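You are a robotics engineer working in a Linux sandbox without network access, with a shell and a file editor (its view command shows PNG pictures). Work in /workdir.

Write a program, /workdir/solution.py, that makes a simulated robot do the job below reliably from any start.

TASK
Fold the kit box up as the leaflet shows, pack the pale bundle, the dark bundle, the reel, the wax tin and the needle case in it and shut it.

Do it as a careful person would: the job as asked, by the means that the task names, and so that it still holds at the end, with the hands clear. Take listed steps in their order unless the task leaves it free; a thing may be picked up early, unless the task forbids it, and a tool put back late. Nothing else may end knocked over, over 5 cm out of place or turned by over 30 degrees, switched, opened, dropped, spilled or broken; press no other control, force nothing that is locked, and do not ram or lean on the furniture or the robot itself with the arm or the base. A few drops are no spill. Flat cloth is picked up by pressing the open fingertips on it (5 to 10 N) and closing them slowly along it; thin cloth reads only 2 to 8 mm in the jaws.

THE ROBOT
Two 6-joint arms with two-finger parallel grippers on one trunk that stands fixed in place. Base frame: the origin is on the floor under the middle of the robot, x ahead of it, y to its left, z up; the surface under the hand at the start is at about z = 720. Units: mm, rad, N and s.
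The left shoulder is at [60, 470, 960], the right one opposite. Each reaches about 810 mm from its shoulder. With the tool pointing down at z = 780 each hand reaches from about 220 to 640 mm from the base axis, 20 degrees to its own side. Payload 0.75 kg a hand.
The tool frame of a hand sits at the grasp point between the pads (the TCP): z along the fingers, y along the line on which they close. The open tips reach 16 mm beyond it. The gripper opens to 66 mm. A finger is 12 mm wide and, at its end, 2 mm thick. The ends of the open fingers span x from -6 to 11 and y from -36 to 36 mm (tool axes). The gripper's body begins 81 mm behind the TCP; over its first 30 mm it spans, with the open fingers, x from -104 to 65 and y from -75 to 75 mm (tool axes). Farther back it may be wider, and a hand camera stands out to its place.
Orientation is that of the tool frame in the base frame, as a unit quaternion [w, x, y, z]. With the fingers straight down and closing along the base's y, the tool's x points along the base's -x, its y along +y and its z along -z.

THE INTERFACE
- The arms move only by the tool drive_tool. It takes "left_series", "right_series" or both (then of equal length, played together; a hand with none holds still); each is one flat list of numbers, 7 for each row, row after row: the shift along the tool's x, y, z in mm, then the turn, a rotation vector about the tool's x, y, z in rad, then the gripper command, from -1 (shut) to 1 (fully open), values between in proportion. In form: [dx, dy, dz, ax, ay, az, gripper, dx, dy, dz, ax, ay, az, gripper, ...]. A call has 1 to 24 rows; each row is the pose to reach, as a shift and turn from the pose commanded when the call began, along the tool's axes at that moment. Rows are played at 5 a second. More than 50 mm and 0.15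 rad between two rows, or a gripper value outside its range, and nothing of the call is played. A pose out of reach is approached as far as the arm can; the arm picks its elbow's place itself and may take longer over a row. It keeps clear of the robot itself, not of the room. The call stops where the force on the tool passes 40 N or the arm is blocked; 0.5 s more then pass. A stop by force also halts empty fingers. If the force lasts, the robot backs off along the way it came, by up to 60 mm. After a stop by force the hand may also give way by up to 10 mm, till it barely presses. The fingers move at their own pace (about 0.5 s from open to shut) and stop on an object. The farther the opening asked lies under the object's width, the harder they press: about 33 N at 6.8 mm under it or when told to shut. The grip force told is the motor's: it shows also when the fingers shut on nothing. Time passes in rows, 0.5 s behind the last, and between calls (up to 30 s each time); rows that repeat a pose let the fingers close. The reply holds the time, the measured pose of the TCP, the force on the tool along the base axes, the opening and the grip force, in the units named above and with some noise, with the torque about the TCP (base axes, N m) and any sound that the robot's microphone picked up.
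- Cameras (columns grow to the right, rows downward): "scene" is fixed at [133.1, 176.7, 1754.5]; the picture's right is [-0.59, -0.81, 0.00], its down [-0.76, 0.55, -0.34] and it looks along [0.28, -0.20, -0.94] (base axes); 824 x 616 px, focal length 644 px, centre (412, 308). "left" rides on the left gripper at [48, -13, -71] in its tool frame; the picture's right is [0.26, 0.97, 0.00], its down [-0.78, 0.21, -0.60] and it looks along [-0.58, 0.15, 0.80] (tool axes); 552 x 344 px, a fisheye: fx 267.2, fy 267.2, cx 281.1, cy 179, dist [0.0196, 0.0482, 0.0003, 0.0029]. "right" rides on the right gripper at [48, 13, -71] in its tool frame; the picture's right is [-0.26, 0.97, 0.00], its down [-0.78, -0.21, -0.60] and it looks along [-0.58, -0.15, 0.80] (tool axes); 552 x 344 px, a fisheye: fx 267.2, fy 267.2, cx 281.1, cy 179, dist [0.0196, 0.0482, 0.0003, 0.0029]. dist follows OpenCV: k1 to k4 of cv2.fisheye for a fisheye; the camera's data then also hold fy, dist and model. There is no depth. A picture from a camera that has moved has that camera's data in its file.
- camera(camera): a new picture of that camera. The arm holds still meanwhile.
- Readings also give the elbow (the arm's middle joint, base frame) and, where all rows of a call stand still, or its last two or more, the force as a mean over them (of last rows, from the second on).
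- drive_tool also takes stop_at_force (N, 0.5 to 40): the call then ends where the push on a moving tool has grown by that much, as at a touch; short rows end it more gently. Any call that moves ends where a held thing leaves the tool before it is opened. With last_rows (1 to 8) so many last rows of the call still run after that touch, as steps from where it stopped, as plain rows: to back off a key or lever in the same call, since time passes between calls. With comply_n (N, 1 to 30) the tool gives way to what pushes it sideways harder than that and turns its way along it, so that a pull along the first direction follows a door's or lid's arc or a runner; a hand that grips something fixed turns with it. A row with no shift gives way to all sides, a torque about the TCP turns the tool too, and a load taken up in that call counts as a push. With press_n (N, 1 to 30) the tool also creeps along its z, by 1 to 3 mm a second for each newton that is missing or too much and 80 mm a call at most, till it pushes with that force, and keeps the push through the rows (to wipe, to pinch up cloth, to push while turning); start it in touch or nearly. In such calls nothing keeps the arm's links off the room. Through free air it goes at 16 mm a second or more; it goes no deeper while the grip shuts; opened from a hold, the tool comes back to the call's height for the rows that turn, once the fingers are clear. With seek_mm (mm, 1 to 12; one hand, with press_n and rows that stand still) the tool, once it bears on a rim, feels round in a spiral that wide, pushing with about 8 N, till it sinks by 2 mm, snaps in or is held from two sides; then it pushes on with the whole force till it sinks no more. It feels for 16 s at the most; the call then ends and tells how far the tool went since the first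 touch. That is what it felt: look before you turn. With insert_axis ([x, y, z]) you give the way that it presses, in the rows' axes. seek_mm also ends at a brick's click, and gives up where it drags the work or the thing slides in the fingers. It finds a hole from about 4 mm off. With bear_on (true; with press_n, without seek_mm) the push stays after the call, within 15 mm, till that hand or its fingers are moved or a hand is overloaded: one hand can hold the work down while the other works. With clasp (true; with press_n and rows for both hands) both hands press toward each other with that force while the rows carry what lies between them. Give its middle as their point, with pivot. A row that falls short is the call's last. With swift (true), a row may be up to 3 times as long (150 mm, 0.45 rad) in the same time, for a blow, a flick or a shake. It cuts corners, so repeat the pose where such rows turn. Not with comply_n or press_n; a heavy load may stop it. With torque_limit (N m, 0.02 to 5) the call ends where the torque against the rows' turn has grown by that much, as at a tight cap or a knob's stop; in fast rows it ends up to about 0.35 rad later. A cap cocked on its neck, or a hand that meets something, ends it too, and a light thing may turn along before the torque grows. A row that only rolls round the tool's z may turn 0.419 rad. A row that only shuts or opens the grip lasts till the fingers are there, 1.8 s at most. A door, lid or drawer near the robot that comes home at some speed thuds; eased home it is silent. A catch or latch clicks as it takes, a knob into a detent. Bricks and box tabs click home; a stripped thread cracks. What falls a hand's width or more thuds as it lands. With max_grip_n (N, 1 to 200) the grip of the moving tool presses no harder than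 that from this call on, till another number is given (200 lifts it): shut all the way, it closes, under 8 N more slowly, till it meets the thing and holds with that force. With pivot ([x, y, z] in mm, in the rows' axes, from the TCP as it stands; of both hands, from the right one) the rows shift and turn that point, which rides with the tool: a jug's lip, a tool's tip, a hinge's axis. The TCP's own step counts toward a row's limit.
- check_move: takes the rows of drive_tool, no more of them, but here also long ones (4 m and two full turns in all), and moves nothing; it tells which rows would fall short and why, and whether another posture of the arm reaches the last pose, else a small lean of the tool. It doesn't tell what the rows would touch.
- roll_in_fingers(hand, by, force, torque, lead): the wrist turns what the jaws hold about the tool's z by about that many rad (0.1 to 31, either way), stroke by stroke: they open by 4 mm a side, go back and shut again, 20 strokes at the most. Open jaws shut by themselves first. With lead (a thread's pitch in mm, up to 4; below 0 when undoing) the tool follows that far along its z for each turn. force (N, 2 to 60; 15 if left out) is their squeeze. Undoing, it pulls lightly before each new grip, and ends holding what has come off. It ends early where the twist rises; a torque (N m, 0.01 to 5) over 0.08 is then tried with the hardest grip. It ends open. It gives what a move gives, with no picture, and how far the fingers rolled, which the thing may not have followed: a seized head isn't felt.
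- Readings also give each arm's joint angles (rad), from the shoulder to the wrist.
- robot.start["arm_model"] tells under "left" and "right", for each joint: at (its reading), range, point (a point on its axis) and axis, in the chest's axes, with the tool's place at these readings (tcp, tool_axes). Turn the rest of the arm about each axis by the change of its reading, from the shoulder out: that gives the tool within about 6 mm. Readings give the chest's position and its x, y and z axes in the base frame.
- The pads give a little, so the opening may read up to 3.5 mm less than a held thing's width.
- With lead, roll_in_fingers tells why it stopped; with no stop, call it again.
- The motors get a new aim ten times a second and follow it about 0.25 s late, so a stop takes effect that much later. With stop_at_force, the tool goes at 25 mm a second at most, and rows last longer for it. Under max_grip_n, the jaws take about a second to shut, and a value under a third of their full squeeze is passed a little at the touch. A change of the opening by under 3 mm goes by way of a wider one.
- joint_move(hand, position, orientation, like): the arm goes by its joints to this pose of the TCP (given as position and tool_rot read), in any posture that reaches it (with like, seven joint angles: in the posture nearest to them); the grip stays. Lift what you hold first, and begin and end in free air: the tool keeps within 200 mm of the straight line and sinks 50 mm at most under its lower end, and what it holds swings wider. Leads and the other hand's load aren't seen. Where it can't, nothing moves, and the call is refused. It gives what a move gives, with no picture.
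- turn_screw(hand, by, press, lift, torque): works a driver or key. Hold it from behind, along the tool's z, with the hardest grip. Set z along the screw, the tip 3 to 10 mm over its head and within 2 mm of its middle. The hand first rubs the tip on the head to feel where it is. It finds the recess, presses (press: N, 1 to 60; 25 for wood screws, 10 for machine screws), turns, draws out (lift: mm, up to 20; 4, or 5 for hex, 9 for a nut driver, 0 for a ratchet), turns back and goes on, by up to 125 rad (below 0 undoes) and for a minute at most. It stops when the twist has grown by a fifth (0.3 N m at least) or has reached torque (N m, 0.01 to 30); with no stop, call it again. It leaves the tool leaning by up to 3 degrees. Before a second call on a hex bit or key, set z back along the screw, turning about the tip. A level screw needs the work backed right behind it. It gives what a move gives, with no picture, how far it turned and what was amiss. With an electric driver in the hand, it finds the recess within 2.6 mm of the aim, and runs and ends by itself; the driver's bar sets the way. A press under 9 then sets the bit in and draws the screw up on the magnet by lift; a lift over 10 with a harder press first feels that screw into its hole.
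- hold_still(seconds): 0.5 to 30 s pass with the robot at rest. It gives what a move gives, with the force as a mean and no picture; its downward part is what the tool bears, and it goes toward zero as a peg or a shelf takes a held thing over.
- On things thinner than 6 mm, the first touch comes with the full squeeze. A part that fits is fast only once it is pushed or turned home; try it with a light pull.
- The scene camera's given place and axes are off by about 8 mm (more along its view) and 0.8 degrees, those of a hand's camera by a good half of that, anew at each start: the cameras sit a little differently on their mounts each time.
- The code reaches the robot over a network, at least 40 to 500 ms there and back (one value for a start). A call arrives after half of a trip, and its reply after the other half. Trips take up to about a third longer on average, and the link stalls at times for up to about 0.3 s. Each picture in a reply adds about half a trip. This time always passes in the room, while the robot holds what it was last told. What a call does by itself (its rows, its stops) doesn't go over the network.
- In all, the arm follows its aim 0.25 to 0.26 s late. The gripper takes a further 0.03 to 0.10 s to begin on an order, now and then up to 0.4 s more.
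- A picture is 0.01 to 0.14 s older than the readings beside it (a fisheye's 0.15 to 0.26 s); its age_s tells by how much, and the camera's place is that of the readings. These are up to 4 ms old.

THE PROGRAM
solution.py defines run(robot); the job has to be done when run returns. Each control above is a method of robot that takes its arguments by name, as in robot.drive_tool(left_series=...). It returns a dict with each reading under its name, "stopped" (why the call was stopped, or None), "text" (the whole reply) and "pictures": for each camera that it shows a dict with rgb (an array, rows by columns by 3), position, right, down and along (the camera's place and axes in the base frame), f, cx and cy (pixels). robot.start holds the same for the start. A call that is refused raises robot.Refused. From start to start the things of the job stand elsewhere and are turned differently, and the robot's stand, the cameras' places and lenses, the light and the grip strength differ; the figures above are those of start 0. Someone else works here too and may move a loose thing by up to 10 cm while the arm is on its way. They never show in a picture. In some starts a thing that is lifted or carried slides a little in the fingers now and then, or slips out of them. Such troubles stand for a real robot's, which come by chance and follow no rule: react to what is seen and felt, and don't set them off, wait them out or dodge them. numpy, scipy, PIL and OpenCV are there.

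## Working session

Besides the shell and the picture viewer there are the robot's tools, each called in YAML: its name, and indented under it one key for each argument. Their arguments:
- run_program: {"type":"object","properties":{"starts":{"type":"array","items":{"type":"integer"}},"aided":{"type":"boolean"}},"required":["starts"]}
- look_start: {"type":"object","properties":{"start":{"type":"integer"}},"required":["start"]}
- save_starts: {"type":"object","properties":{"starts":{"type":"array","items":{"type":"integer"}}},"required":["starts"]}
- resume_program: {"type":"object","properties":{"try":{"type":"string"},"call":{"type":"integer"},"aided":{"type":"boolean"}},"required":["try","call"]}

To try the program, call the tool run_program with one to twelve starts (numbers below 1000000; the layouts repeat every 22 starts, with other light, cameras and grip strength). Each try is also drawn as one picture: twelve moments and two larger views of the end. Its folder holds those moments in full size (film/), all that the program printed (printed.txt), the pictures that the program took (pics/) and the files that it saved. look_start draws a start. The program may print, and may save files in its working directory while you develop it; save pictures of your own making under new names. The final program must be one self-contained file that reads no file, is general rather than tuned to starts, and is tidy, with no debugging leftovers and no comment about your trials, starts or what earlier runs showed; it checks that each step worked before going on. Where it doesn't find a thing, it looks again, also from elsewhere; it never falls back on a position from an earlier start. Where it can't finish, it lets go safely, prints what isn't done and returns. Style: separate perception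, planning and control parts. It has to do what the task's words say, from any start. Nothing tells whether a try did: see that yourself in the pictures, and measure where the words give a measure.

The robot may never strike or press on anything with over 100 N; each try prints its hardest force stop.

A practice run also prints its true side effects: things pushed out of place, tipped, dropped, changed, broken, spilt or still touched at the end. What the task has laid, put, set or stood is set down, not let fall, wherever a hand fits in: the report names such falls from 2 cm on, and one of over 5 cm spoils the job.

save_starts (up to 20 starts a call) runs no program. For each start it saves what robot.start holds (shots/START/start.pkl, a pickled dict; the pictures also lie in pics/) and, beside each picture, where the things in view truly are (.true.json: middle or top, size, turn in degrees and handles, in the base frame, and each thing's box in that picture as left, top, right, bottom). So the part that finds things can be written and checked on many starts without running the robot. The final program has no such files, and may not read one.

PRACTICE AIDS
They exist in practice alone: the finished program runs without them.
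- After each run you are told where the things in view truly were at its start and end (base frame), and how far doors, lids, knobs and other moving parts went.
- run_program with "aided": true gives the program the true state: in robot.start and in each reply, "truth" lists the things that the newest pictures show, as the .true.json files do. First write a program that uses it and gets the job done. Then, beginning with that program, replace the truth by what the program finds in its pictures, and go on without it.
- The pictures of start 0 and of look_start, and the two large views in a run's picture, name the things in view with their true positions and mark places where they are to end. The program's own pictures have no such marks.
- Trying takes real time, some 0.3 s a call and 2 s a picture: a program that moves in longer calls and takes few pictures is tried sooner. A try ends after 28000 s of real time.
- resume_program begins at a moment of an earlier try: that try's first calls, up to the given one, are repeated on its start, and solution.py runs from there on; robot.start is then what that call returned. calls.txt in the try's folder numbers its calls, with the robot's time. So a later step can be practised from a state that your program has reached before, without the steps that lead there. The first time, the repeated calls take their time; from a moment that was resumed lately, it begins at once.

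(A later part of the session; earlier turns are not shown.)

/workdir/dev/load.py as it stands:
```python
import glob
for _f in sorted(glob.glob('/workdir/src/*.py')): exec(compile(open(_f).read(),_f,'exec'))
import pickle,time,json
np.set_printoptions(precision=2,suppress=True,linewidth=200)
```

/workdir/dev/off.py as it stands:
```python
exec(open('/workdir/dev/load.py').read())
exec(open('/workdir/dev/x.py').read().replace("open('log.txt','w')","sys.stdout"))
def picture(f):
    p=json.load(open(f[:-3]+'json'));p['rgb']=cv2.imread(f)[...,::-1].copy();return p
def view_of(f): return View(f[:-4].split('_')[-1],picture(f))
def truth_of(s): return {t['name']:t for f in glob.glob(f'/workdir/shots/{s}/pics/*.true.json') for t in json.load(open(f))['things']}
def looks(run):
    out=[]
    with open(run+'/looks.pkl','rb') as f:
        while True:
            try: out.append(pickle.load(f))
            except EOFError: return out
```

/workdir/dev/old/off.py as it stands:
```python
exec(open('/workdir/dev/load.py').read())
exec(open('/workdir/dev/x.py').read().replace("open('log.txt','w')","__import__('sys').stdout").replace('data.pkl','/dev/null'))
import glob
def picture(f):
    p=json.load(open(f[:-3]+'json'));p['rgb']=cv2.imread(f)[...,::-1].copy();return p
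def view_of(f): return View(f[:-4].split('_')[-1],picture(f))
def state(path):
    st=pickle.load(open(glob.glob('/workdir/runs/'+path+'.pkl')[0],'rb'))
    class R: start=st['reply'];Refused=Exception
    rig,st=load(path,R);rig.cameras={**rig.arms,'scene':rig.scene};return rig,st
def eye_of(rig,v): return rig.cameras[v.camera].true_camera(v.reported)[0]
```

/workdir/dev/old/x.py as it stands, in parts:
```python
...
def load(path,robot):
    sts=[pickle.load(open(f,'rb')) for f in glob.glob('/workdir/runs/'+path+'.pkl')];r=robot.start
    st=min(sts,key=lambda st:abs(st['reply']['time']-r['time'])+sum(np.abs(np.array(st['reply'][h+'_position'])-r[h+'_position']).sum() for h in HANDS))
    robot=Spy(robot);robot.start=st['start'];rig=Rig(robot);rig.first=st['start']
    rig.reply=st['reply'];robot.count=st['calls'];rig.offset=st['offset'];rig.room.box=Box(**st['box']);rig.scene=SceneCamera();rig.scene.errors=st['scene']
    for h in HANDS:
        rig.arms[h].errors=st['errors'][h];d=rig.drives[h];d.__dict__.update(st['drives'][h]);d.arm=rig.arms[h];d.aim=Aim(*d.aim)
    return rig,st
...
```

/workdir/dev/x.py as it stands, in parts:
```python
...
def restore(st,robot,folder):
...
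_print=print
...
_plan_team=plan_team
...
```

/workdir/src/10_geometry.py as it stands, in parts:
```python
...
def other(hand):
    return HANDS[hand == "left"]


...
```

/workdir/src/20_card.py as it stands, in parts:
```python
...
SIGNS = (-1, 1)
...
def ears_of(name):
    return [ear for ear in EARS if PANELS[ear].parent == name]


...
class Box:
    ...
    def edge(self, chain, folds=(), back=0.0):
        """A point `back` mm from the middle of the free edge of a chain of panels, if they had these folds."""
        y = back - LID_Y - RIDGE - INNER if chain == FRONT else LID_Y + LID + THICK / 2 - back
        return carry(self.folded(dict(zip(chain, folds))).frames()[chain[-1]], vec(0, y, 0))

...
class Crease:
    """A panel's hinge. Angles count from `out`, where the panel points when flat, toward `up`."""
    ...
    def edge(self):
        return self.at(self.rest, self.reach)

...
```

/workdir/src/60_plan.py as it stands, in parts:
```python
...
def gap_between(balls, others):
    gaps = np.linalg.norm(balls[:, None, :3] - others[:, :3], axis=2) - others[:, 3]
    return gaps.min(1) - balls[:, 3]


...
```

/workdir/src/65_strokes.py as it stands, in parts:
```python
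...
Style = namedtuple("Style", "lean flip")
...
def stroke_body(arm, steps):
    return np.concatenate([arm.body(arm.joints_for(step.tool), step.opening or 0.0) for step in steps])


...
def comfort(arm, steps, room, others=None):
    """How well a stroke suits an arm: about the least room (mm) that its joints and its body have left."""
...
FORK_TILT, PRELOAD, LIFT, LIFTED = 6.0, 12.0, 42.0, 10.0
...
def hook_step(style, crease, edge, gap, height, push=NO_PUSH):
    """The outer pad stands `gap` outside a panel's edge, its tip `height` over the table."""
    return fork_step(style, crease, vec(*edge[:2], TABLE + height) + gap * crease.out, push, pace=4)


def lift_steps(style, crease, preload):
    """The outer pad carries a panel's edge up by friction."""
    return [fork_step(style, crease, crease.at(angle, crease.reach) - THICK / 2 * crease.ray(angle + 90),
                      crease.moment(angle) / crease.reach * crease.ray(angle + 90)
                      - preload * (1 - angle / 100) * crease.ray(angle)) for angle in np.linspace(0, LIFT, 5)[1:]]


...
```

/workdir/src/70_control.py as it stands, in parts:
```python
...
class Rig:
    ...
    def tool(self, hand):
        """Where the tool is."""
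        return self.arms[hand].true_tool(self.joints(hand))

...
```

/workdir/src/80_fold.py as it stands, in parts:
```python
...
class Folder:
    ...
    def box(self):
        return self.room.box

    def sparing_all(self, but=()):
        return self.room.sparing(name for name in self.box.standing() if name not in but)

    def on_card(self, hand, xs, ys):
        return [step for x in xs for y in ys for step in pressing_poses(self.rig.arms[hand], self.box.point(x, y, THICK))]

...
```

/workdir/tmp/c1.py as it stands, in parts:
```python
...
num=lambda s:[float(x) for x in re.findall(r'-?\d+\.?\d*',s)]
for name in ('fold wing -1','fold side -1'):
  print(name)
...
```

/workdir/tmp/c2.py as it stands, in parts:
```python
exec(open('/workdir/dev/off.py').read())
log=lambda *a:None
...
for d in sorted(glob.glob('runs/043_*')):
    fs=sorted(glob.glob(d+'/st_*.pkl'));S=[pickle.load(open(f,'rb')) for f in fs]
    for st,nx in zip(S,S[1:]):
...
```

```bash
cd /workdir; for f in runs/044_*/log.txt; do echo -n "${f:14:3} "; grep -E "TRIAL" $f | awk '{k=$2 $3 $4; if(k!=last)printf " | %s",k; last=k; if($6==42) printf " [%s %s>%s]",$5,$8,$NF; else printf " %s",($20>3?"X":$20)}'; echo; done; grep -h -B1 -A3 "TRIAL wL (-25.* base 15" runs/044_start179/log.txt | cut -c1-150| head; grep -h "team " runs/044_start179/log.txt
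```

```text
157  | sL(5,-1) 0.1 0.1 0.1 X -0.1 X 0.2 | sL(-20,-1) 0.4 -0.0 0.5 0.6 0.1 0.3 -0.1 | sL(25,-1) 1.0 0.9 0.2 0.2 X 0.1 -0.6 [base 0.2>0.0] [pre16 0.0>8.8] | wL(-25,-1) 0.2 -0.0 0.5 0.8 0.1 0.3 -0.5 | wL(10,1) X X X X 0.2 -0.1 -0.0 | wL(35,-1) 1.5 X 1.0 X 0.7 0.6 -0.1 [base 0.6>0.4]
164  | sL(5,1) 0.8 0.3 -0.5 X 0.2 2.3 -0.3 | sL(-20,1) 0.6 0.2 0.7 0.4 0.5 0.2 0.2 | sL(25,-1) 0.0 0.8 0.3 X 2.2 1.2 -0.1 [base 0.9>0.1] [pre16 0.1>6.8] | wL(-25,-1) 0.8 0.4 0.4 -0.4 X -0.1 0.0 | wL(10,1) X | wL(35,-1) X X X X X 1.2 0.2 [base 0.7>7.9]
179  | sL(-20,1) 0.4 0.3 0.4 0.5 0.5 0.2 -0.0 | sL(25,-1) 0.2 0.5 1.2 X 0.2 0.5 -0.4 | sL(5,-1) 0.1 -0.3 0.7 2.6 -0.4 2.1 2.4 [base 0.5>20.7] | wL(10,1) 0.3 X X 0.2 X 0.4 X | wL(35,-1) X X X -0.2 0.6 X X | wL(-25,1) 0.6 0.0 -0.6 X 0.1 0.1 0.3 [base 0.1>0.3] [pre16 0.3>8.3]
186  | sL(-20,1) 0.3 0.4 0.4 0.3 0.2 0.0 0.2 | sL(25,-1) -0.2 1.0 0.8 X 1.4 X -0.0 | sL(5,-1) -0.1 X -0.3 -0.0 X -0.3 -0.5 [base 0.3>8.4] | wL(10,1) X 0.3 X 0.4 X X X | wL(35,-1) X X X -0.3 0.8 X X | wL(-25,1) 0.2 -0.4 0.2 X 0.0 0.9 -0.0 [base 1.3>11.2]
201  | sL(25,-1) 0.6 -0.3 0.2 X 0.7 1.9 -0.2 | sL(5,-1) X -0.5 3.0 -0.4 -0.2 0.2 -0.0 | sL(-20,-1) 0.3 -0.1 0.6 0.6 0.4 0.5 -0.1 [base 0.2>11.0] | wL(35,1) X X X -0.0 X X X | wL(-25,1) 0.6 0.2 0.7 X 0.5 0.2 0.1 | wL(10,1) 0.0 X 0.7 X X X X [base 1.5>0.0] [pre16 0.0>0.1] [lat4 0.1>0.3] [unload 0.3>0.6] [slow 0.6>1.0]
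208  | sL(25,-1) 1.2 1.8 1.0 X 0.4 0.3 -0.2 | sL(5,-1) X 0.2 0.1 -0.0 0.0 X 0.1 | sL(-20,-1) 0.1 0.3 0.8 0.1 0.3 0.4 -0.3 [base 0.6>12.2] | wL(35,1) X | wL(-25,-1) 0.3 0.0 0.3 X | wL(10,1) X X X -0.3 X X -0.2 [base 0.3>0.0] [pre16 0.0>1.0] [lat4 1.0>0.6] [unload 0.6>0.7] [slow 0.7>0.1]
223  | sL(5,-1) X -0.1 -0.0 -0.6 -0.8 0.0 X | sL(-20,1) 0.4 -0.2 0.5 -0.2 0.2 1.6 -0.1 | sL(25,-1) 0.7 0.9 0.6 0.3 1.5 0.1 -0.1 [base 0.7>14.2] | wL(-25,-1) -0.1 0.5 0.7 -0.1 0.3 -0.3 -0.5 | wL(10,1) X X X X X X X | wL(35,-1) X X
245  | sL(-20,1) 0.5 0.3 0.6 0.2 0.2 0.1 0.2 | sL(25,-1) 1.1 0.1 0.8 0.4 0.3 X 0.1 | sL(5,1) 0.0 -0.5 0.4 -0.2 X -0.5 X [base 0.5>0.0] [pre16 0.0>0.0] [lat4 0.0>0.2] [unload 0.2>5.0] | wL(10,1) 0.1 -0.1 X -0.0 -0.4 -0.3 X | wL(35,-1) X X X 0.2 0.6 X 0.1 | wL(-25,1) 0.1 0.5 0.3 X X -0.4 -0.5 [base 0.5>0.1] [pre16 0.1>-0.0] [lat4 -0.0>1.0] [unload 1.0>9.7]
267  | sL(25,-1) 0.9 0.5 0.8 X X 2.2 -0.2 | sL(5,-1) 0.3 X 0.0 -0.2 -0.3 -0.0 -0.6 | sL(-20,-1) 0.3 0.1 0.3 0.1 0.0 0.6 -0.1 [base 0.5>11.5] | wL(35,1) X X | wL(-25,1) 1.0 0.2 -0.0 1.5 0.4 1.8 -0.0 | wL(10,1) X X X X -0.7 X X [base 1.3>0.0] [pre16 0.0>3.1]
  glance t=978 #692 [320.4 -93.5 -34.1] 
TRIAL wL (-25, 1) base 15 rest0 1.4 shove 10 in 5.1 lat 3.8 up 6.3 angle 9.0 slip 0.6 rest 0.5
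  glance t=994 #706 [313.5 -82.7 -39.1] 
TRIAL wL (-25, 1) unload 15 rest0 0.5 shove 10 in 5.9 lat 8.9 up 9.6 angle 13.3 slip 0.0 rest 0.1
  glance t=1004 #715 [309.9 -75.5 -42.3] 
    team 49/53 gap 132 cpu 2
    team 44/53 gap 141 cpu 2
    team 29/28 gap 63 cpu 5
    team 20/15 gap 50 cpu 6
    team 33/28 gap 56 cpu 8
    team 32/52 gap 116 cpu 2
    team 26/26 gap 63 cpu 9
    team 23/28 gap 91 cpu 6
    team 39/26 gap 52 cpu 8
```

```bash
cd /workdir; cat > tmp/c3.py <<'E'
exec(open('/workdir/dev/off.py').read())
log=lambda *a:None
class R: start=None;Refused=Exception
d='runs/043_start150'
for f in sorted(glob.glob(d+'/st_*.pkl')):
    st=pickle.load(open(f,'rb'));t=st['task']
    if t not in('fold wing -1','fold side -1'): continue
    job=restore(st,R(),'none');f=job.folder;rig=job.rig;box=f.box
    name,hand,cases={'fold wing -1':(('wing',-1),'left',[(o,x,y) for o in(15,35) for x,y in((45,185),(65,185),(65,205),(65,220))]),'fold side -1':(('side',-1),'right',[(0,25,10),(0,50,30),(0,60,15)])}[t]
    for off,x,y in cases:
        def plan(style):
            c=Crease(box,name,off);return [hook_step(style,c,c.edge(),6,2)]+lift_steps(style,c,PRELOAD)
        a,b=rig.arms[hand],rig.arms[other(hand)];room=f.sparing_all([name]+ears_of(name))
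        s,h=_plan_team(a,b,room,plan,f.on_card(other(hand),[x],[y]),[Style(l,k) for l in(-25,-20) for k in SIGNS])
        _print(name,off,x,y,s,'%.0f %.0f gap %.0f start gap %.0f lean %.0f'%(comfort(a,plan(s),room),comfort(b,[h],room),gap_between(stroke_body(a,plan(s)),stroke_body(b,[h])).min(),gap_between(stroke_body(a,plan(s)[:2]),stroke_body(b,[h])).min(),np.degrees(np.arccos(-h.tool[2,2]))))
E
python3 tmp/c3.py; grep -h -A1 "== fold side -1 1" runs/043*/log.txt | grep team
```

```text
('side', -1) 0 25 10 Style(lean=-20, flip=-1) 20 21 gap 45 start gap 52 lean 37
('side', -1) 0 50 30 Style(lean=-20, flip=1) 24 20 gap 57 start gap 60 lean 30
('side', -1) 0 60 15 Style(lean=-20, flip=-1) 20 9 gap 51 start gap 57 lean 30
('wing', -1) 15 45 185 Style(lean=-20, flip=1) 14 6 gap 36 start gap 37 lean 37
('wing', -1) 15 65 185 Style(lean=-20, flip=1) 14 5 gap 41 start gap 48 lean 30
('wing', -1) 15 65 205 Style(lean=-20, flip=1) 14 4 gap 32 start gap 32 lean 44
('wing', -1) 15 65 220 Style(lean=-20, flip=1) 14 1 gap 28 start gap 30 lean 44
('wing', -1) 35 45 185 Style(lean=-20, flip=1) 15 10 gap 41 start gap 43 lean 30
('wing', -1) 35 65 185 Style(lean=-20, flip=-1) 46 8 gap 42 start gap 42 lean 37
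('wing', -1) 35 65 205 Style(lean=-20, flip=1) 15 7 gap 37 start gap 37 lean 37
('wing', -1) 35 65 220 Style(lean=-20, flip=1) 15 1 gap 37 start gap 37 lean 44
    team 28/21 gap 46 cpu 4
    team 24/20 gap 45 cpu 4
    team 27/21 gap 46 cpu 5
    team 28/21 gap 46 cpu 3
    team 32/15 gap 47 cpu 4
    team 25/20 gap 46 cpu 6
    team 26/15 gap 50 cpu 4
    team 23/15 gap 50 cpu 4
    team 16/27 gap 64 cpu 2
    team 32/15 gap 47 cpu 4
    team 23/21 gap 46 cpu 4
```

```bash
cd /workdir; cat > tmp/c3.py <<'E'
exec(open('/workdir/dev/off.py').read())
log=lambda *a:None
class R: start=None;Refused=Exception
d='runs/043_start150'
for f in sorted(glob.glob(d+'/st_*.pkl')):
    st=pickle.load(open(f,'rb'));t=st['task']
    if t not in('fold wing -1',): continue
    job=restore(st,R(),'none');f=job.folder;rig=job.rig;box=f.box;name=('wing',-1);hand='right'
    for by,off,x,y in [(by,-18,x,y) for by in(-127,-150,-175) for x,y in((25,215),(45,225))]:
        box.place[:2]=395,by
        def plan(style):
            c=Crease(box,name,off);return [hook_step(style,c,c.edge(),6,2)]+lift_steps(style,c,PRELOAD)
        a,b=rig.arms[hand],rig.arms[other(hand)];room=f.sparing_all([name]+ears_of(name))
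        s,h=_plan_team(a,b,room,plan,f.on_card(other(hand),[x],[y]))
        _print(by,off,x,y,s,'%.0f %.0f gap %.0f start gap %.0f lean %.0f'%(comfort(a,plan(s),room),comfort(b,[h],room),gap_between(stroke_body(a,plan(s)),stroke_body(b,[h])).min(),gap_between(stroke_body(a,plan(s)[:2]),stroke_body(b,[h])).min(),np.degrees(np.arccos(-h.tool[2,2]))),[round(comfort(a,plan(Style(l,s.flip)),room)) for l in range(-40,1,5)])
E
python3 tmp/c3.py
```

```text
-127 -18 25 215 Style(lean=-25, flip=1) 32 17 gap 57 start gap 64 lean 44 [-4, 3, 17, 32, 33, 28, 20, 8, -5]
-127 -18 45 225 Style(lean=-25, flip=1) 32 33 gap 54 start gap 61 lean 30 [-4, 3, 17, 32, 33, 28, 20, 8, -5]
-150 -18 25 215 Style(lean=-20, flip=1) 39 17 gap 54 start gap 61 lean 44 [-4, -1, 11, 26, 39, 36, 31, 23, 14]
-150 -18 45 225 Style(lean=-20, flip=1) 39 25 gap 56 start gap 64 lean 37 [-4, -1, 11, 26, 39, 36, 31, 23, 14]
-175 -18 25 215 Style(lean=-20, flip=1) 35 15 gap 55 start gap 62 lean 44 [-2, -4, 4, 19, 35, 41, 38, 33, 28]
-175 -18 45 225 Style(lean=-20, flip=1) 35 23 gap 57 start gap 66 lean 37 [-2, -4, 4, 19, 35, 41, 38, 33, 28]
```

```bash
cd /workdir; awk '/== shut the lid 1/{p=1} p' runs/043_start150/log.txt | grep -v "press " | cut -c1-170 | tail -n +9 | head -24; echo; awk '/== shut the lid 1/{p=1} p' runs/043_start141/log.txt | grep -v "press " | cut -c1-170 | tail -n +14 | head -34
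```

```text
    shut_lid   l [ -2.1  39.3 137.9] lag [-2.1 -1.5  1. ] F [-6  7  4] w 0.0 | H [ 1.2 -0.3 -0.2] #975 back=91
    shut_lid   l [ -2.6  28.5 117.5] lag [-2.6 -1.1  1.1] F [-6  7  4] w 0.0 | H [ 1.2 -0.3 -0.2] #978 lid=42 back=90
    shut_lid   l [ -2.6  19.3 104.9] lag [-2.6 -1.   0.8] F [-5  7  4] w 0.0 | H [ 1.2 -0.4 -0.2] #981 lid=52 back=90
    shut_lid   r [   2.5 -129.7   62.8] lag [ 2.5 -1.6 -0.9] F [ 7  3 -6] w 0.0 | H [-2.8 -1.3  0.5] #984 lid=52 back=90
    shut_lid   l [-2.6  7.6 82.5] lag [-2.6 -0.7 -0.6] F [-5  8  5] w 0.0 #987 lid=70 back=90
    _tuck_flap r [  -2.6 -122.8   56.9] lag [-2.6 -1.5 -2.6] F [-5 -4  1] w 0.0 | H [-2.7 -0.8 -1.3] #990 lid=70 back=90
    _tuck_flap r [  -2.4 -104.9   58.2] lag [-2.4 -1.6 -1.3] F [-8 -7  2] w 0.0 | H [-2.4 -0.8 -1.7] #997 lid=71 flap=53 back=90 moved [3.  0.  0.3]
    _tuck_flap r [  -0.5 -101.    56.3] lag [-0.5 -5.7 -3.2] F [-7 -9  0] w 0.0 | H [-1.4 -1.1 -0.7] #1000 lid=70 flap=62 back=90 moved [4.  0.  0.3]
    _tuck_flap r [  1.3 -96.1  54.6] lag [ 1.3 -8.8 -4.9] F [ -6 -14  -2] w 0.0 | H [ 0.1 -1.1  0.3] #1003 lid=69 flap=71 back=91 moved [5.  0.  1.3]
    _tuck_flap r [ -2.3 -79.7  56.5] lag [-2.3 -0.4 -3. ] F [-3 -9 -2] w 0.0 | H [ 0.5 -2.4  3.7] #1006 lid=66 flap=104 back=90 moved [ 6.  -3.   0.3]
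    _tuck_flap r [ -6.1 -73.8  57.5] lag [-6.1  5.5 -2. ] F [-4 -7 -1] w 0.0 | H [ 0.2 -2.5  2.5] #1009 lid=67 flap=110 back=90 moved [ 5.  -3.   0.3]
    _tuck_flap r [ -8.8 -73.9  49.9] lag [-8.8  5.4 -5.5] F [ 1 -1  4] w 0.0 | H [-1.1 -2.3 -0.9] #1012 lid=72 flap=108 back=89 moved [ 4.  -3.  -0.7]
    _tuck_flap l [-1.5  6.4 72. ] lag [-1.5  0.4 -4.5] F [-5  7  4] w 0.0 | H [-8.9  5.3 -5.6] #1015 flap=111 lid=81 back=86 moved [ 4.  -3.  -0.7]
    _tuck_flap l [-0.8  5.  70. ] lag [-0.8  0.8  0.4] F [-10  14  12] w 0.0 | H [-8.6  4.6 -5.5] #1018 flap=112 lid=83 back=87 moved [ 4.  -3.  -0.7]
    _tuck_flap r [  -6.2 -142.    79.1] lag [ 2.3  2.8 -0.9] F [ 6  4 -6] w 0.0 | H [-1.8 -0.  -4. ] #1021 lid=86 flap=91 back=87 moved [ 4.  -4.  -1.7]
    shut_lid   l [-2.2  4.  58.4] lag [-2.2  0.9 -4.2] F [-1  1  5] w 0.0 #1024 lid=91 back=87 flap=89 moved [ 4.  -4.  -1.7]
    shut_lid   l [-2.7  4.  52.4] lag [-2.7  1.4 -3.1] F [-5  6  7] w 0.0 #1027 lid=94 back=89 beL=90 moved [ 4.  -4.  -1.7]
    shut_lid   l [-2.6  3.9 52.1] lag [-2.6  1.3 -3.4] F [-5  8 15] w 0.0 #1030 lid=94 back=89 beL=90 moved [ 4.  -4.  -1.7]
    shut_lid   l [-1.9  1.7 66.7] lag [-1.9 -0.9 -0.9] F [ 4 -7 -6] w 0.0 #1033 lid=95 moved [ 4.  -4.  -1.7]
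## t=1814 #1047 [388.5 -51.7  -0.7] front=89 ridge=91 inner=89 back=88 lid=95 flap=85 sL=90 feL=90 beL=90 wL=94 sR=90 feR=90 beR=90 wR=99
DONE t=1814

    _tuck_flap r [  -1.1 -121.6   58.5] lag [-1.1 -0.3 -1. ] F [-6 -5  2] w 0.0 | H [-2.1 -0.4 -0.2] #1009 lid=70 back=91
    _tuck_flap r [  -1.8 -102.9   58.3] lag [-1.8  0.4 -1.2] F [-7 -6  3] w 0.0 | H [-1.9 -0.8 -0.6] #1015 lid=70 back=91
    _tuck_flap r [  -1.3 -100.3   55.6] lag [-1.3 -5.  -3.9] F [-7 -9  0] w 0.0 | H [-1.5 -0.8 -0.5] #1018 lid=70 flap=61 back=91
    _tuck_flap r [ -0.3 -95.7  54. ] lag [-0.3 -8.4 -5.5] F [ -6 -11   0] w 0.0 | H [-0.7 -0.8  0.1] #1021 lid=69 flap=71 back=91
    _tuck_flap r [  0.3 -86.9  53.5] lag [ 0.3 -7.6 -6. ] F [ -5 -13  -1] w 0.0 | H [ 0.2 -0.9  2.6] #1024 lid=67 flap=86 back=91 beL=101 moved [ 3.6 -0.3  0.7]
    _tuck_flap r [  0.8 -86.   53.4] lag [ 0.8 -6.7 -6.1] F [ -7 -17  -1] w 0.0 | H [ 0.4 -0.9  2.7] #1027 lid=67 flap=87 back=91 beL=101 moved [ 3.6 -0.3  0.7]
    _tuck_flap r [  0.9 -85.7  53.2] lag [ 0.9 -6.4 -2.3] F [ -4 -15  15] w 0.0 | H [ 0.6 -0.8  2.8] #1030 lid=67 flap=87 back=91 beL=101 moved [ 3.6 -0.3  0.7]
    _tuck_flap l [ 0.8  5.9 80.3] lag [ 0.8 -0.1  3.9] F [-7 13 12] w 0.0 | H [ 0.8 -5.9 -2. ] #1033 lid=74 flap=94 back=90 moved [4.6 0.6 0.7]
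    _tuck_flap l [ 1.   5.  77.1] lag [1.  0.7 7.4] F [-13  20  19] w 0.0 | H [ 1.1 -5.6 -2.2] #1036 lid=73 flap=95 back=91 beL=104 moved [4.6 0.6 0.7]
    _tuck_flap r [   2.6 -154.2   83.6] lag [1.5 0.7 0.2] F [ 6  4 -6] w 0.0 | H [ 2.4 -1.3  7.7] #1039 lid=74 flap=92 back=91 beL=104 moved [ 5.6 -1.4  0.7]
    shut_lid   l [-0.1  3.3 61.2] lag [-0.1  0.2 -1.5] F [-6  8  6] w 0.0 #1042 lid=86 flap=39 back=91 moved [ 4.6 -1.4  0.7]
    shut_lid   l [ 0.9  1.8 59.1] lag [ 0.9 -0.7  3.5] F [-9 11 14] w 0.0 #1045 lid=87 flap=21 back=91 beL=102 moved [ 5.6 -2.4  0.7]
    shut_lid   l [ 0.9  2.2 57.7] lag [ 0.9 -0.3  2.1] F [-4  7 18] w 0.0 #1048 lid=88 flap=3 back=91 moved [ 5.6 -2.4  0.7]
    shut_lid   l [ 1.1  0.2 71.2] lag [ 1.1 -2.3  3.7] F [ 6 -7 -5] w 0.0 #1051 lid=80 flap=23 moved [ 5.6 -2.4  0.7]
## t=2091 #1065 [387.7 -48.8   0.2] front=89 ridge=90 inner=90 back=52 lid=53 flap=26 sL=89 feL=90 beL=93 wL=96 sR=89 feR=90 beR=92 wR=99
== shut the lid 2 t=2091 #1065
    shut_lid   l [ -3.  102.4 148.8] lag [-3.  -2.4 -0.9] F [-9  7  0] w 0.0 | H [ 4.1 -2.5 -2.9] #1081 lid=53 back=52
    shut_lid   l [ -0.1  45.4 141.1] lag [-0.1  4.   3.8] F [-11  16   9] w 0.0 | H [ 5.  -4.4 -3.4] #1084 lid=58 back=71 tilt 1
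    shut_lid   l [  9.8  35.8 131.4] lag [ 9.8  5.4 14.3] F [-13  20  16] w 0.0 | H [ 8.  -6.9 -3.6] #1087 lid=56 wL=93 back=74 moved [ 8.8 -2.8 -2.6]
>> Setback (shut the lid): the lid does not rise freely
    _back_off  l [ 12.6  35.8 134.3] lag [ 2.8 -0.   0.8] F [ 8 -8 -6] w 24.0 | H [ 7.6 -7.7 -4.1] #1088 
    _back_off  l [ 22.8  60.4 178.2] lag [ 0.   0.5 -1. ] F [ 2 -2 -6] w 24.0 | H [ 7.6 -7.6 -4.1] #1089 
    _back_off  r [ 10.7 -92.4  54.6] lag [-0.4 -1.3  0.9] F [ 9  4 -6] w 24.0 #1090 
    _back_off  r [  31.6 -119.3  141.2] lag [ 0.6 -1.  -0.6] F [ 0  1 -5] w 24.0 #1091 
## t=2156 #1102 [401.8 -45.8   0.8] front=89 ridge=89 inner=90 back=52 lid=53 flap=26 sL=90 feL=90 beL=99 wL=93 sR=89 feR=90 beR=102 wR=98
== shut the lid 3 t=2156 #1102
    shut_lid   l [ -4.  102.5 149.4] lag [-4.  -3.1 -0.5] F [-9  6  1] w 0.0 | H [ 4.8 -3.8 -3.8] #1116 lid=53 back=52
    shut_lid   l [ -0.8  43.8 142.7] lag [-0.8  2.4  5.4] F [-14  18   9] w 0.0 | H [ 5.7 -6.1 -4.3] #1119 lid=59 back=71 tilt 2
    shut_lid   l [ 12.9  39.  136.9] lag [12.9  8.6 19.8] F [-16  23  21] w 0.0 | H [ 9.5 -9.9 -4.2] #1122 lid=56 wL=89 back=71 moved [12.7 -5.  -5.2]
>> Setback (shut the lid): the lid does not rise freely
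    _back_off  l [ 28.3  50.9 163.5] lag [15.4 11.9 24.6] F [ 2 -3 -5] w 24.0 | H [  9.6 -10.2  -3.6] #1123 
    _back_off  l [ 41.1  76.  209. ] lag [15.3 12.9 24.4] F [ 4 -4 -5] w 24.0 | H [  9.7 -10.3  -3.6] #1124 
    _back_off  r [ 24.5 -96.1  75.7] lag [10.1 -2.7 21.4] F [ 6  2 -6] w 24.0 #1125 
    _back_off  r [  44.7 -126.1  163.2] lag [10.4 -5.5 21.4] F [ 1  1 -5] w 24.0 #1126 
```

```bash
cd /workdir; for f in runs/043_*/log.txt; do grep "_tuck_flap" $f | head -10 | awk -v n=${f:14:3} 'BEGIN{printf "%s ",n} {s=$0; sub(/.*lag \[/,"",s); sub(/\].*/,"",s); split(s,a," "); if(NR>=4&&NR<=9) printf " (%s %s)",a[2],a[3]} END{print ""}'; done; cat src/40_vision.py
```

```text
133 
135  (-6.1 -6.2) (-0. -3.4) (2.8 -2.5) (4.3 -1.8) (-0.6 -2.7) (0.1 0.3)
136 
137  (-6.8 -7.1) (2.3 -3.4) (4.6 -3.1) (4.4 -4.3) (0.4 -4.6) (0.9 0.)
140  (-10.2 -5.) (-2.8 -1.7) (4.6 0.2) (5.2 -3.5) (1.8 -2.6) (2.1 0.2)
141  (-8.4 -5.5) (-7.6 -6.) (-6.7 -6.1) (-6.4 -2.3) (-0.1 3.9) (0.7 7.4)
142 
144  (-7.6 -4.8) (-1.1 -2.9) (7.2 -1.3) (5. -4.5) (0.2 -4.6) (0.6 -0.1)
146  (-5.7 -5.6) (0.8 -2.8) (3. -2.7) (5. -1.2) (1.5 -3.1) (2.1 -0.5)
149  (-8.4 -6.1) (-0.7 -3.4) (6.2 -2.) (5.1 -4.1) (1.8 -4.7) (2.2 -0.9)
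150  (-8.8 -4.9) (-0.4 -3.) (5.5 -2.) (5.4 -5.5) (0.4 -4.5) (0.8 0.4)
152  (-8.9 -6.7) (-2.8 -4.) (7. -1.8) (6.2 -3.5) (1. -3.2) (2. 0.3)
# ======================================================================================
# Perception: pictures and edges
# ======================================================================================

Edges = namedtuple("Edges", "points seen normals owners")


class View:
    """A picture, its lens and the planes in which edges are sought."""

    def __init__(self, camera, picture):
        self.camera, self.lens, self.reported = camera, picture, camera_pose(picture)
        self.rgb = picture["rgb"].astype(np.float32)
        red, green, blue = cv2.split(cv2.GaussianBlur(self.rgb, (0, 0), 0.8))
        self.light, self.warmth = red + green + blue, red - blue
        self.tint = self.warmth / (self.light + 30)

    def project(self, eye, points):
        """Pixels of points in the room, seen from the camera pose `eye`."""
        lens, local = self.lens, (points - eye[:3, 3]) @ eye[:3, :3]
        if lens.get("model") == "fisheye":
            radius = np.hypot(local[..., 0], local[..., 1]) + 1e-9
            angle = np.minimum(np.arctan2(radius, local[..., 2]), 1.5)
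            scale = self._fisheye(angle) / radius
        else:
            scale = 1 / np.maximum(local[..., 2], 1)
        return local[..., :2] * scale[..., None] * (lens["f"], lens.get("fy", lens["f"])) + (lens["cx"], lens["cy"])

    def _fisheye(self, angle):
        return angle * np.polyval([*self.lens["dist"][::-1], 1], angle ** 2)

    def shows(self, pixels, border=4):
        size = np.array(self.light.shape[::-1])
        return ((pixels >= border) & (pixels < size - border)).all(-1)

    @staticmethod
    def sample(plane, pixels):
        grid = pixels.astype(np.float32).reshape(len(pixels), -1, 2)
        values = cv2.remap(plane, grid, None, cv2.INTER_LINEAR, borderMode=cv2.BORDER_REPLICATE)
        return values.reshape(pixels.shape[:-1] + plane.shape[2:])

    def across(self, eye, points, tangents, outward):
        """Pixels of edge points and the unit directions, in the picture, that lead outward across the edges."""
        pixels = self.project(eye, points)
        along = unit(self.project(eye, points + tangents) - pixels)
        normals = along[:, ::-1] * (1, -1)
        return pixels, normals * np.sign(((self.project(eye, points + outward) - pixels) * normals).sum(1))[:, None]

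    def misfit(self, eye, edges, points=None):
        """Pixel misfit of matched edges, and its change per unit twist of the points."""
        points = edges.points if points is None else points
        pixels = self.project(eye, points)
        slope = np.stack([((self.project(eye, points + step) - pixels) * edges.normals).sum(1) for step in np.eye(3)], 1)
        return ((edges.seen - pixels) * edges.normals).sum(1), np.c_[slope, np.cross(points, slope)]


def strongest_step(steps, allowed, offsets, least):
    """Offset of the strongest allowed step in each row (nearer ones are preferred), and whether there is one."""
    score = np.where(allowed, steps * (1 - 0.3 * (offsets / offsets[-1]) ** 2), 0)
    rows, best = np.arange(len(score)), np.clip(score.argmax(1), 1, len(offsets) - 2)
    before, peak, after = (steps[rows, best + k] for k in (-1, 0, 1))
    shift = np.clip((before - after) / np.minimum(2 * (before - 2 * peak + after), -1e-3), -0.5, 0.5)
    return offsets[best] + shift * (offsets[1] - offsets[0]), score[rows, best] > least


def card_rim(view, eye, box):
    """The card's visible edges: points, tangents, outward directions, owning panels, and which stand against the room."""
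    frames, origin = box.frames(), eye[:3, 3]
    parts = [(carry(frame, RIMS[name][0]), RIMS[name][1] @ frame[:3, :3].T,
              np.tile(frame[:3, 2], (len(RIMS[name][0]), 1)), np.full(len(RIMS[name][0]), index))
             for index, (name, frame) in enumerate(frames.items())]
    points, normals, faces, owners = (np.concatenate(column) for column in zip(*parts))
    tangents = np.cross(faces, normals)
    outward = unit(np.cross(points - origin, tangents))
    outward *= np.sign((outward * normals).sum(1))[:, None]
    distance = np.linalg.norm(points - origin, axis=1)
    seen = box.first_hit(origin, points - 0.5 * normals, frames) > distance - 4
    points = points + faces * np.sign((faces * outward).sum(1))[:, None] * THICK / 2
    seen &= view.shows(view.project(eye, points)) & ((points - origin) @ eye[:3, 2] > 20)
    free = np.isinf(box.first_hit(origin, points + outward * (distance * 4 / view.lens["f"])[:, None], frames))
    return tuple(column[seen] for column in (points, tangents, outward, owners, free))


def match_outline(view, eye, box, window):
    """Match the card's outline against the room to steps from card colour to a cooler one."""
    points, tangents, outward, owners, free = card_rim(view, eye, box)
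    points, tangents, outward, owners = points[free], tangents[free], outward[free], owners[free]
    if not len(points):
        return Edges(points, points[:, :2], points[:, :2], owners)
    pixels, normals = view.across(eye, points, tangents, outward)
    offsets = np.arange(-window - 4, window + 4.1, 0.5)
    line = pixels[:, None] + offsets[:, None] * normals[:, None]
    warmth, tint, light = (view.sample(plane, line) for plane in (view.warmth, view.tint, view.light))
    inner, outer = np.s_[:, :-16], np.s_[:, 16:]
    allowed = ((tint[inner] > 0.11) & (tint[inner] - tint[outer] > 0.1) & (tint[outer] < 0.1)
               & (light[outer] > 0.33 * light[inner]) & view.shows(line[outer], 1) & view.shows(line[inner], 1))
    offset, found = strongest_step(warmth[:, 6:-10] - warmth[:, 10:-6], allowed, offsets[8:-8], 8)
    return Edges(*(column[found] for column in (points, pixels + normals * offset[:, None], normals, owners)))


def robust_step(misfit, slopes, scale, offset, spread):
    """Least-squares step that discounts misfits beyond `scale` pixels; `offset` and `spread` give the prior."""
    step, prior = np.zeros(len(spread)), np.diag(1 / np.asarray(spread, float) ** 2)
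    for widen in (3, 2, 1.4, 1, 1):
        weights = 1 / (1 + ((misfit - slopes @ step) / (scale * widen)) ** 2) ** 2 / max(scale, 1) ** 2
        step = np.linalg.solve(slopes.T @ (slopes * weights[:, None]) + prior,
                               slopes.T @ (weights * misfit) - prior @ offset)
    return step


def align_view(view, eye, box, windows):
    """Move the camera pose `eye` till the card's outline fits the picture; gives the edges that fit."""
    moved = np.zeros(6)
    for window in windows:
        now = eye @ nudge(moved)
        edges = match_outline(view, now, box, window)
        misfit, slopes = view.misfit(now, edges)
        moved += robust_step(misfit, -slopes @ twists(now), window / 4, moved, vec(8, 8, 8, 2.5, 2.5, 2.5))
    good = abs(view.misfit(eye @ nudge(moved), edges)[0]) < 1.5
    return Edges(*(column[good] for column in edges))


def _finger_edges():
    """Points, tangents and outward directions of the open fingertips' outlines, in the tool frame."""
    rows = []
    for s in SIGNS:
        near, far = TIP + vec(4.75, s * OPEN / 2, 0), TIP + vec(-4.75, s * OPEN / 2, 0)
        lines = ((far, EX, (1.5, 8), -s * EY),
                 (far + 0.15 * s * EY, vec(-0.363, 0.1 * s, -1), (2, 22), -EX),
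                 (near + 3.97 * s * EY, vec(0.202, 0.442 * s, -1), (2, 14), EX))
        rows += [(start + along * t, unit(along), outward)
                 for start, along, span, outward in lines for t in np.linspace(*span, 8)]
    return tuple(np.array(column) for column in zip(*rows))


FINGER_EDGES = _finger_edges()


def match_fingers(views, mount):
    """Match the dark fingertips, which stand still in all of a hand's pictures, against what passes behind them."""
    view, (points, tangents, outward) = views[0], FINGER_EDGES
    plane = cv2.GaussianBlur(np.percentile([v.rgb[..., 0] for v in views], 70, axis=0).astype(np.float32), (0, 0), 0.7)
    shift = np.zeros(3)
    for window in (24, 16, 10, 6, 3, 3):
        eye = pose(position=shift) @ mount
        pixels, normals = view.across(eye, points, tangents, outward)
        offsets = np.arange(-window - 1, window + 1.1, 0.5)
        light = view.sample(plane, pixels[:, None] + offsets[:, None] * normals[:, None])
        offset, found = strongest_step(light[:, 4:] - light[:, :-4], True, offsets[2:-2], 12)
        edges = Edges(points[found], (pixels + normals * offset[:, None])[found], normals[found], found[found])
        misfit, slopes = view.misfit(eye, edges)
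        shift += robust_step(misfit, -slopes[:, :3], window / 4, shift, vec(5, 5, 5))
    return edges


# ======================================================================================
# Perception: calibration against the flat card
# ======================================================================================

class Calibration:
    """Finds the errors of both arms and of the scene camera from pictures of the flat card."""

    WIDE, NARROW = (30, 30, 20, 20, 12, 12, 8, 5, 3, 3), (8, 5, 3, 3)

    def __init__(self, cameras, box):
        self.cameras, self.box = cameras, box
        self.views, self.edges, self.fingers = [], [], {}
        sizes = np.cumsum([3] + [len(camera.errors) for camera in cameras.values()])
        self.columns = {name: slice(a, b) for name, a, b in zip(cameras, sizes, sizes[1:])}

    def add(self, view, seen_at=None):
        """Take in a picture; `seen_at` is where the card seems to lie in it, if that may be far off."""
        self.views.append(view)
        self.edges.append(self._match(view, self.WIDE, seen_at))
        self._adjust()

    def finish(self):
        """Refine everything together; gives for each camera how many of its pictures fit well."""
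        for hand in HANDS:
            views = [view for view in self.views if view.camera == hand]
            self.fingers[hand] = views[0], match_fingers(views, self.cameras[hand].true_mount())
        for _ in range(2):
            self._adjust()
            self.edges = [self._match(view, self.NARROW) for view in self.views]
        self._adjust()
        good = dict.fromkeys(self.cameras, 0)
        for view, edges in zip(self.views, self.edges):
            good[view.camera] += (abs(self._misfit(view, edges)[0]) < 1.2).sum() > max(30, 0.7 * len(edges.points))
        return good

    def _match(self, view, windows, seen_at=None):
        box = self.box if seen_at is None else Box(seen_at)
        edges = align_view(view, self.cameras[view.camera].true_camera(view.reported)[0], box, windows)
        return edges._replace(points=box.local(edges.points))

    def _misfit(self, view, edges):
        eye, motions = self.cameras[view.camera].true_camera(view.reported)
        card = on_table(self.box.place)
        misfit, slopes = view.misfit(eye, edges, carry(card, edges.points))
        block = np.zeros((len(misfit), self.columns["scene"].stop))
        block[:, :3] = slopes @ twists(pose(position=card[:3, 3]))[:, [0, 1, 5]]
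        block[:, self.columns[view.camera]] = -slopes @ motions
        return misfit, block

    def _finger_misfit(self, hand):
        (view, edges), mount = self.fingers[hand], self.cameras[hand].true_mount()
        misfit, slopes = view.misfit(mount, edges)
        block = np.zeros((len(misfit), self.columns["scene"].stop))
        block[:, self.columns[hand]][:, 12:] = -slopes @ np.c_[np.eye(6)[:, :3], twists(mount)[:, 3:]]
        return misfit, block

    def _adjust(self):
        spread = np.concatenate([(100, 100, 30)] + [3 * camera.SPREAD for camera in self.cameras.values()])
        for scale in (20, 6, 2, 1):
            rows = [self._misfit(view, edges) for view, edges in zip(self.views, self.edges)]
            rows += [self._finger_misfit(hand) for hand in self.fingers] * 3
            errors = np.concatenate([np.zeros(3)] + [camera.errors for camera in self.cameras.values()])
            step = robust_step(*(np.concatenate(column) for column in zip(*rows)), scale, errors, spread)
            self.box.place += step[:3]
            for name, camera in self.cameras.items():
                camera.errors += step[self.columns[name]]
```

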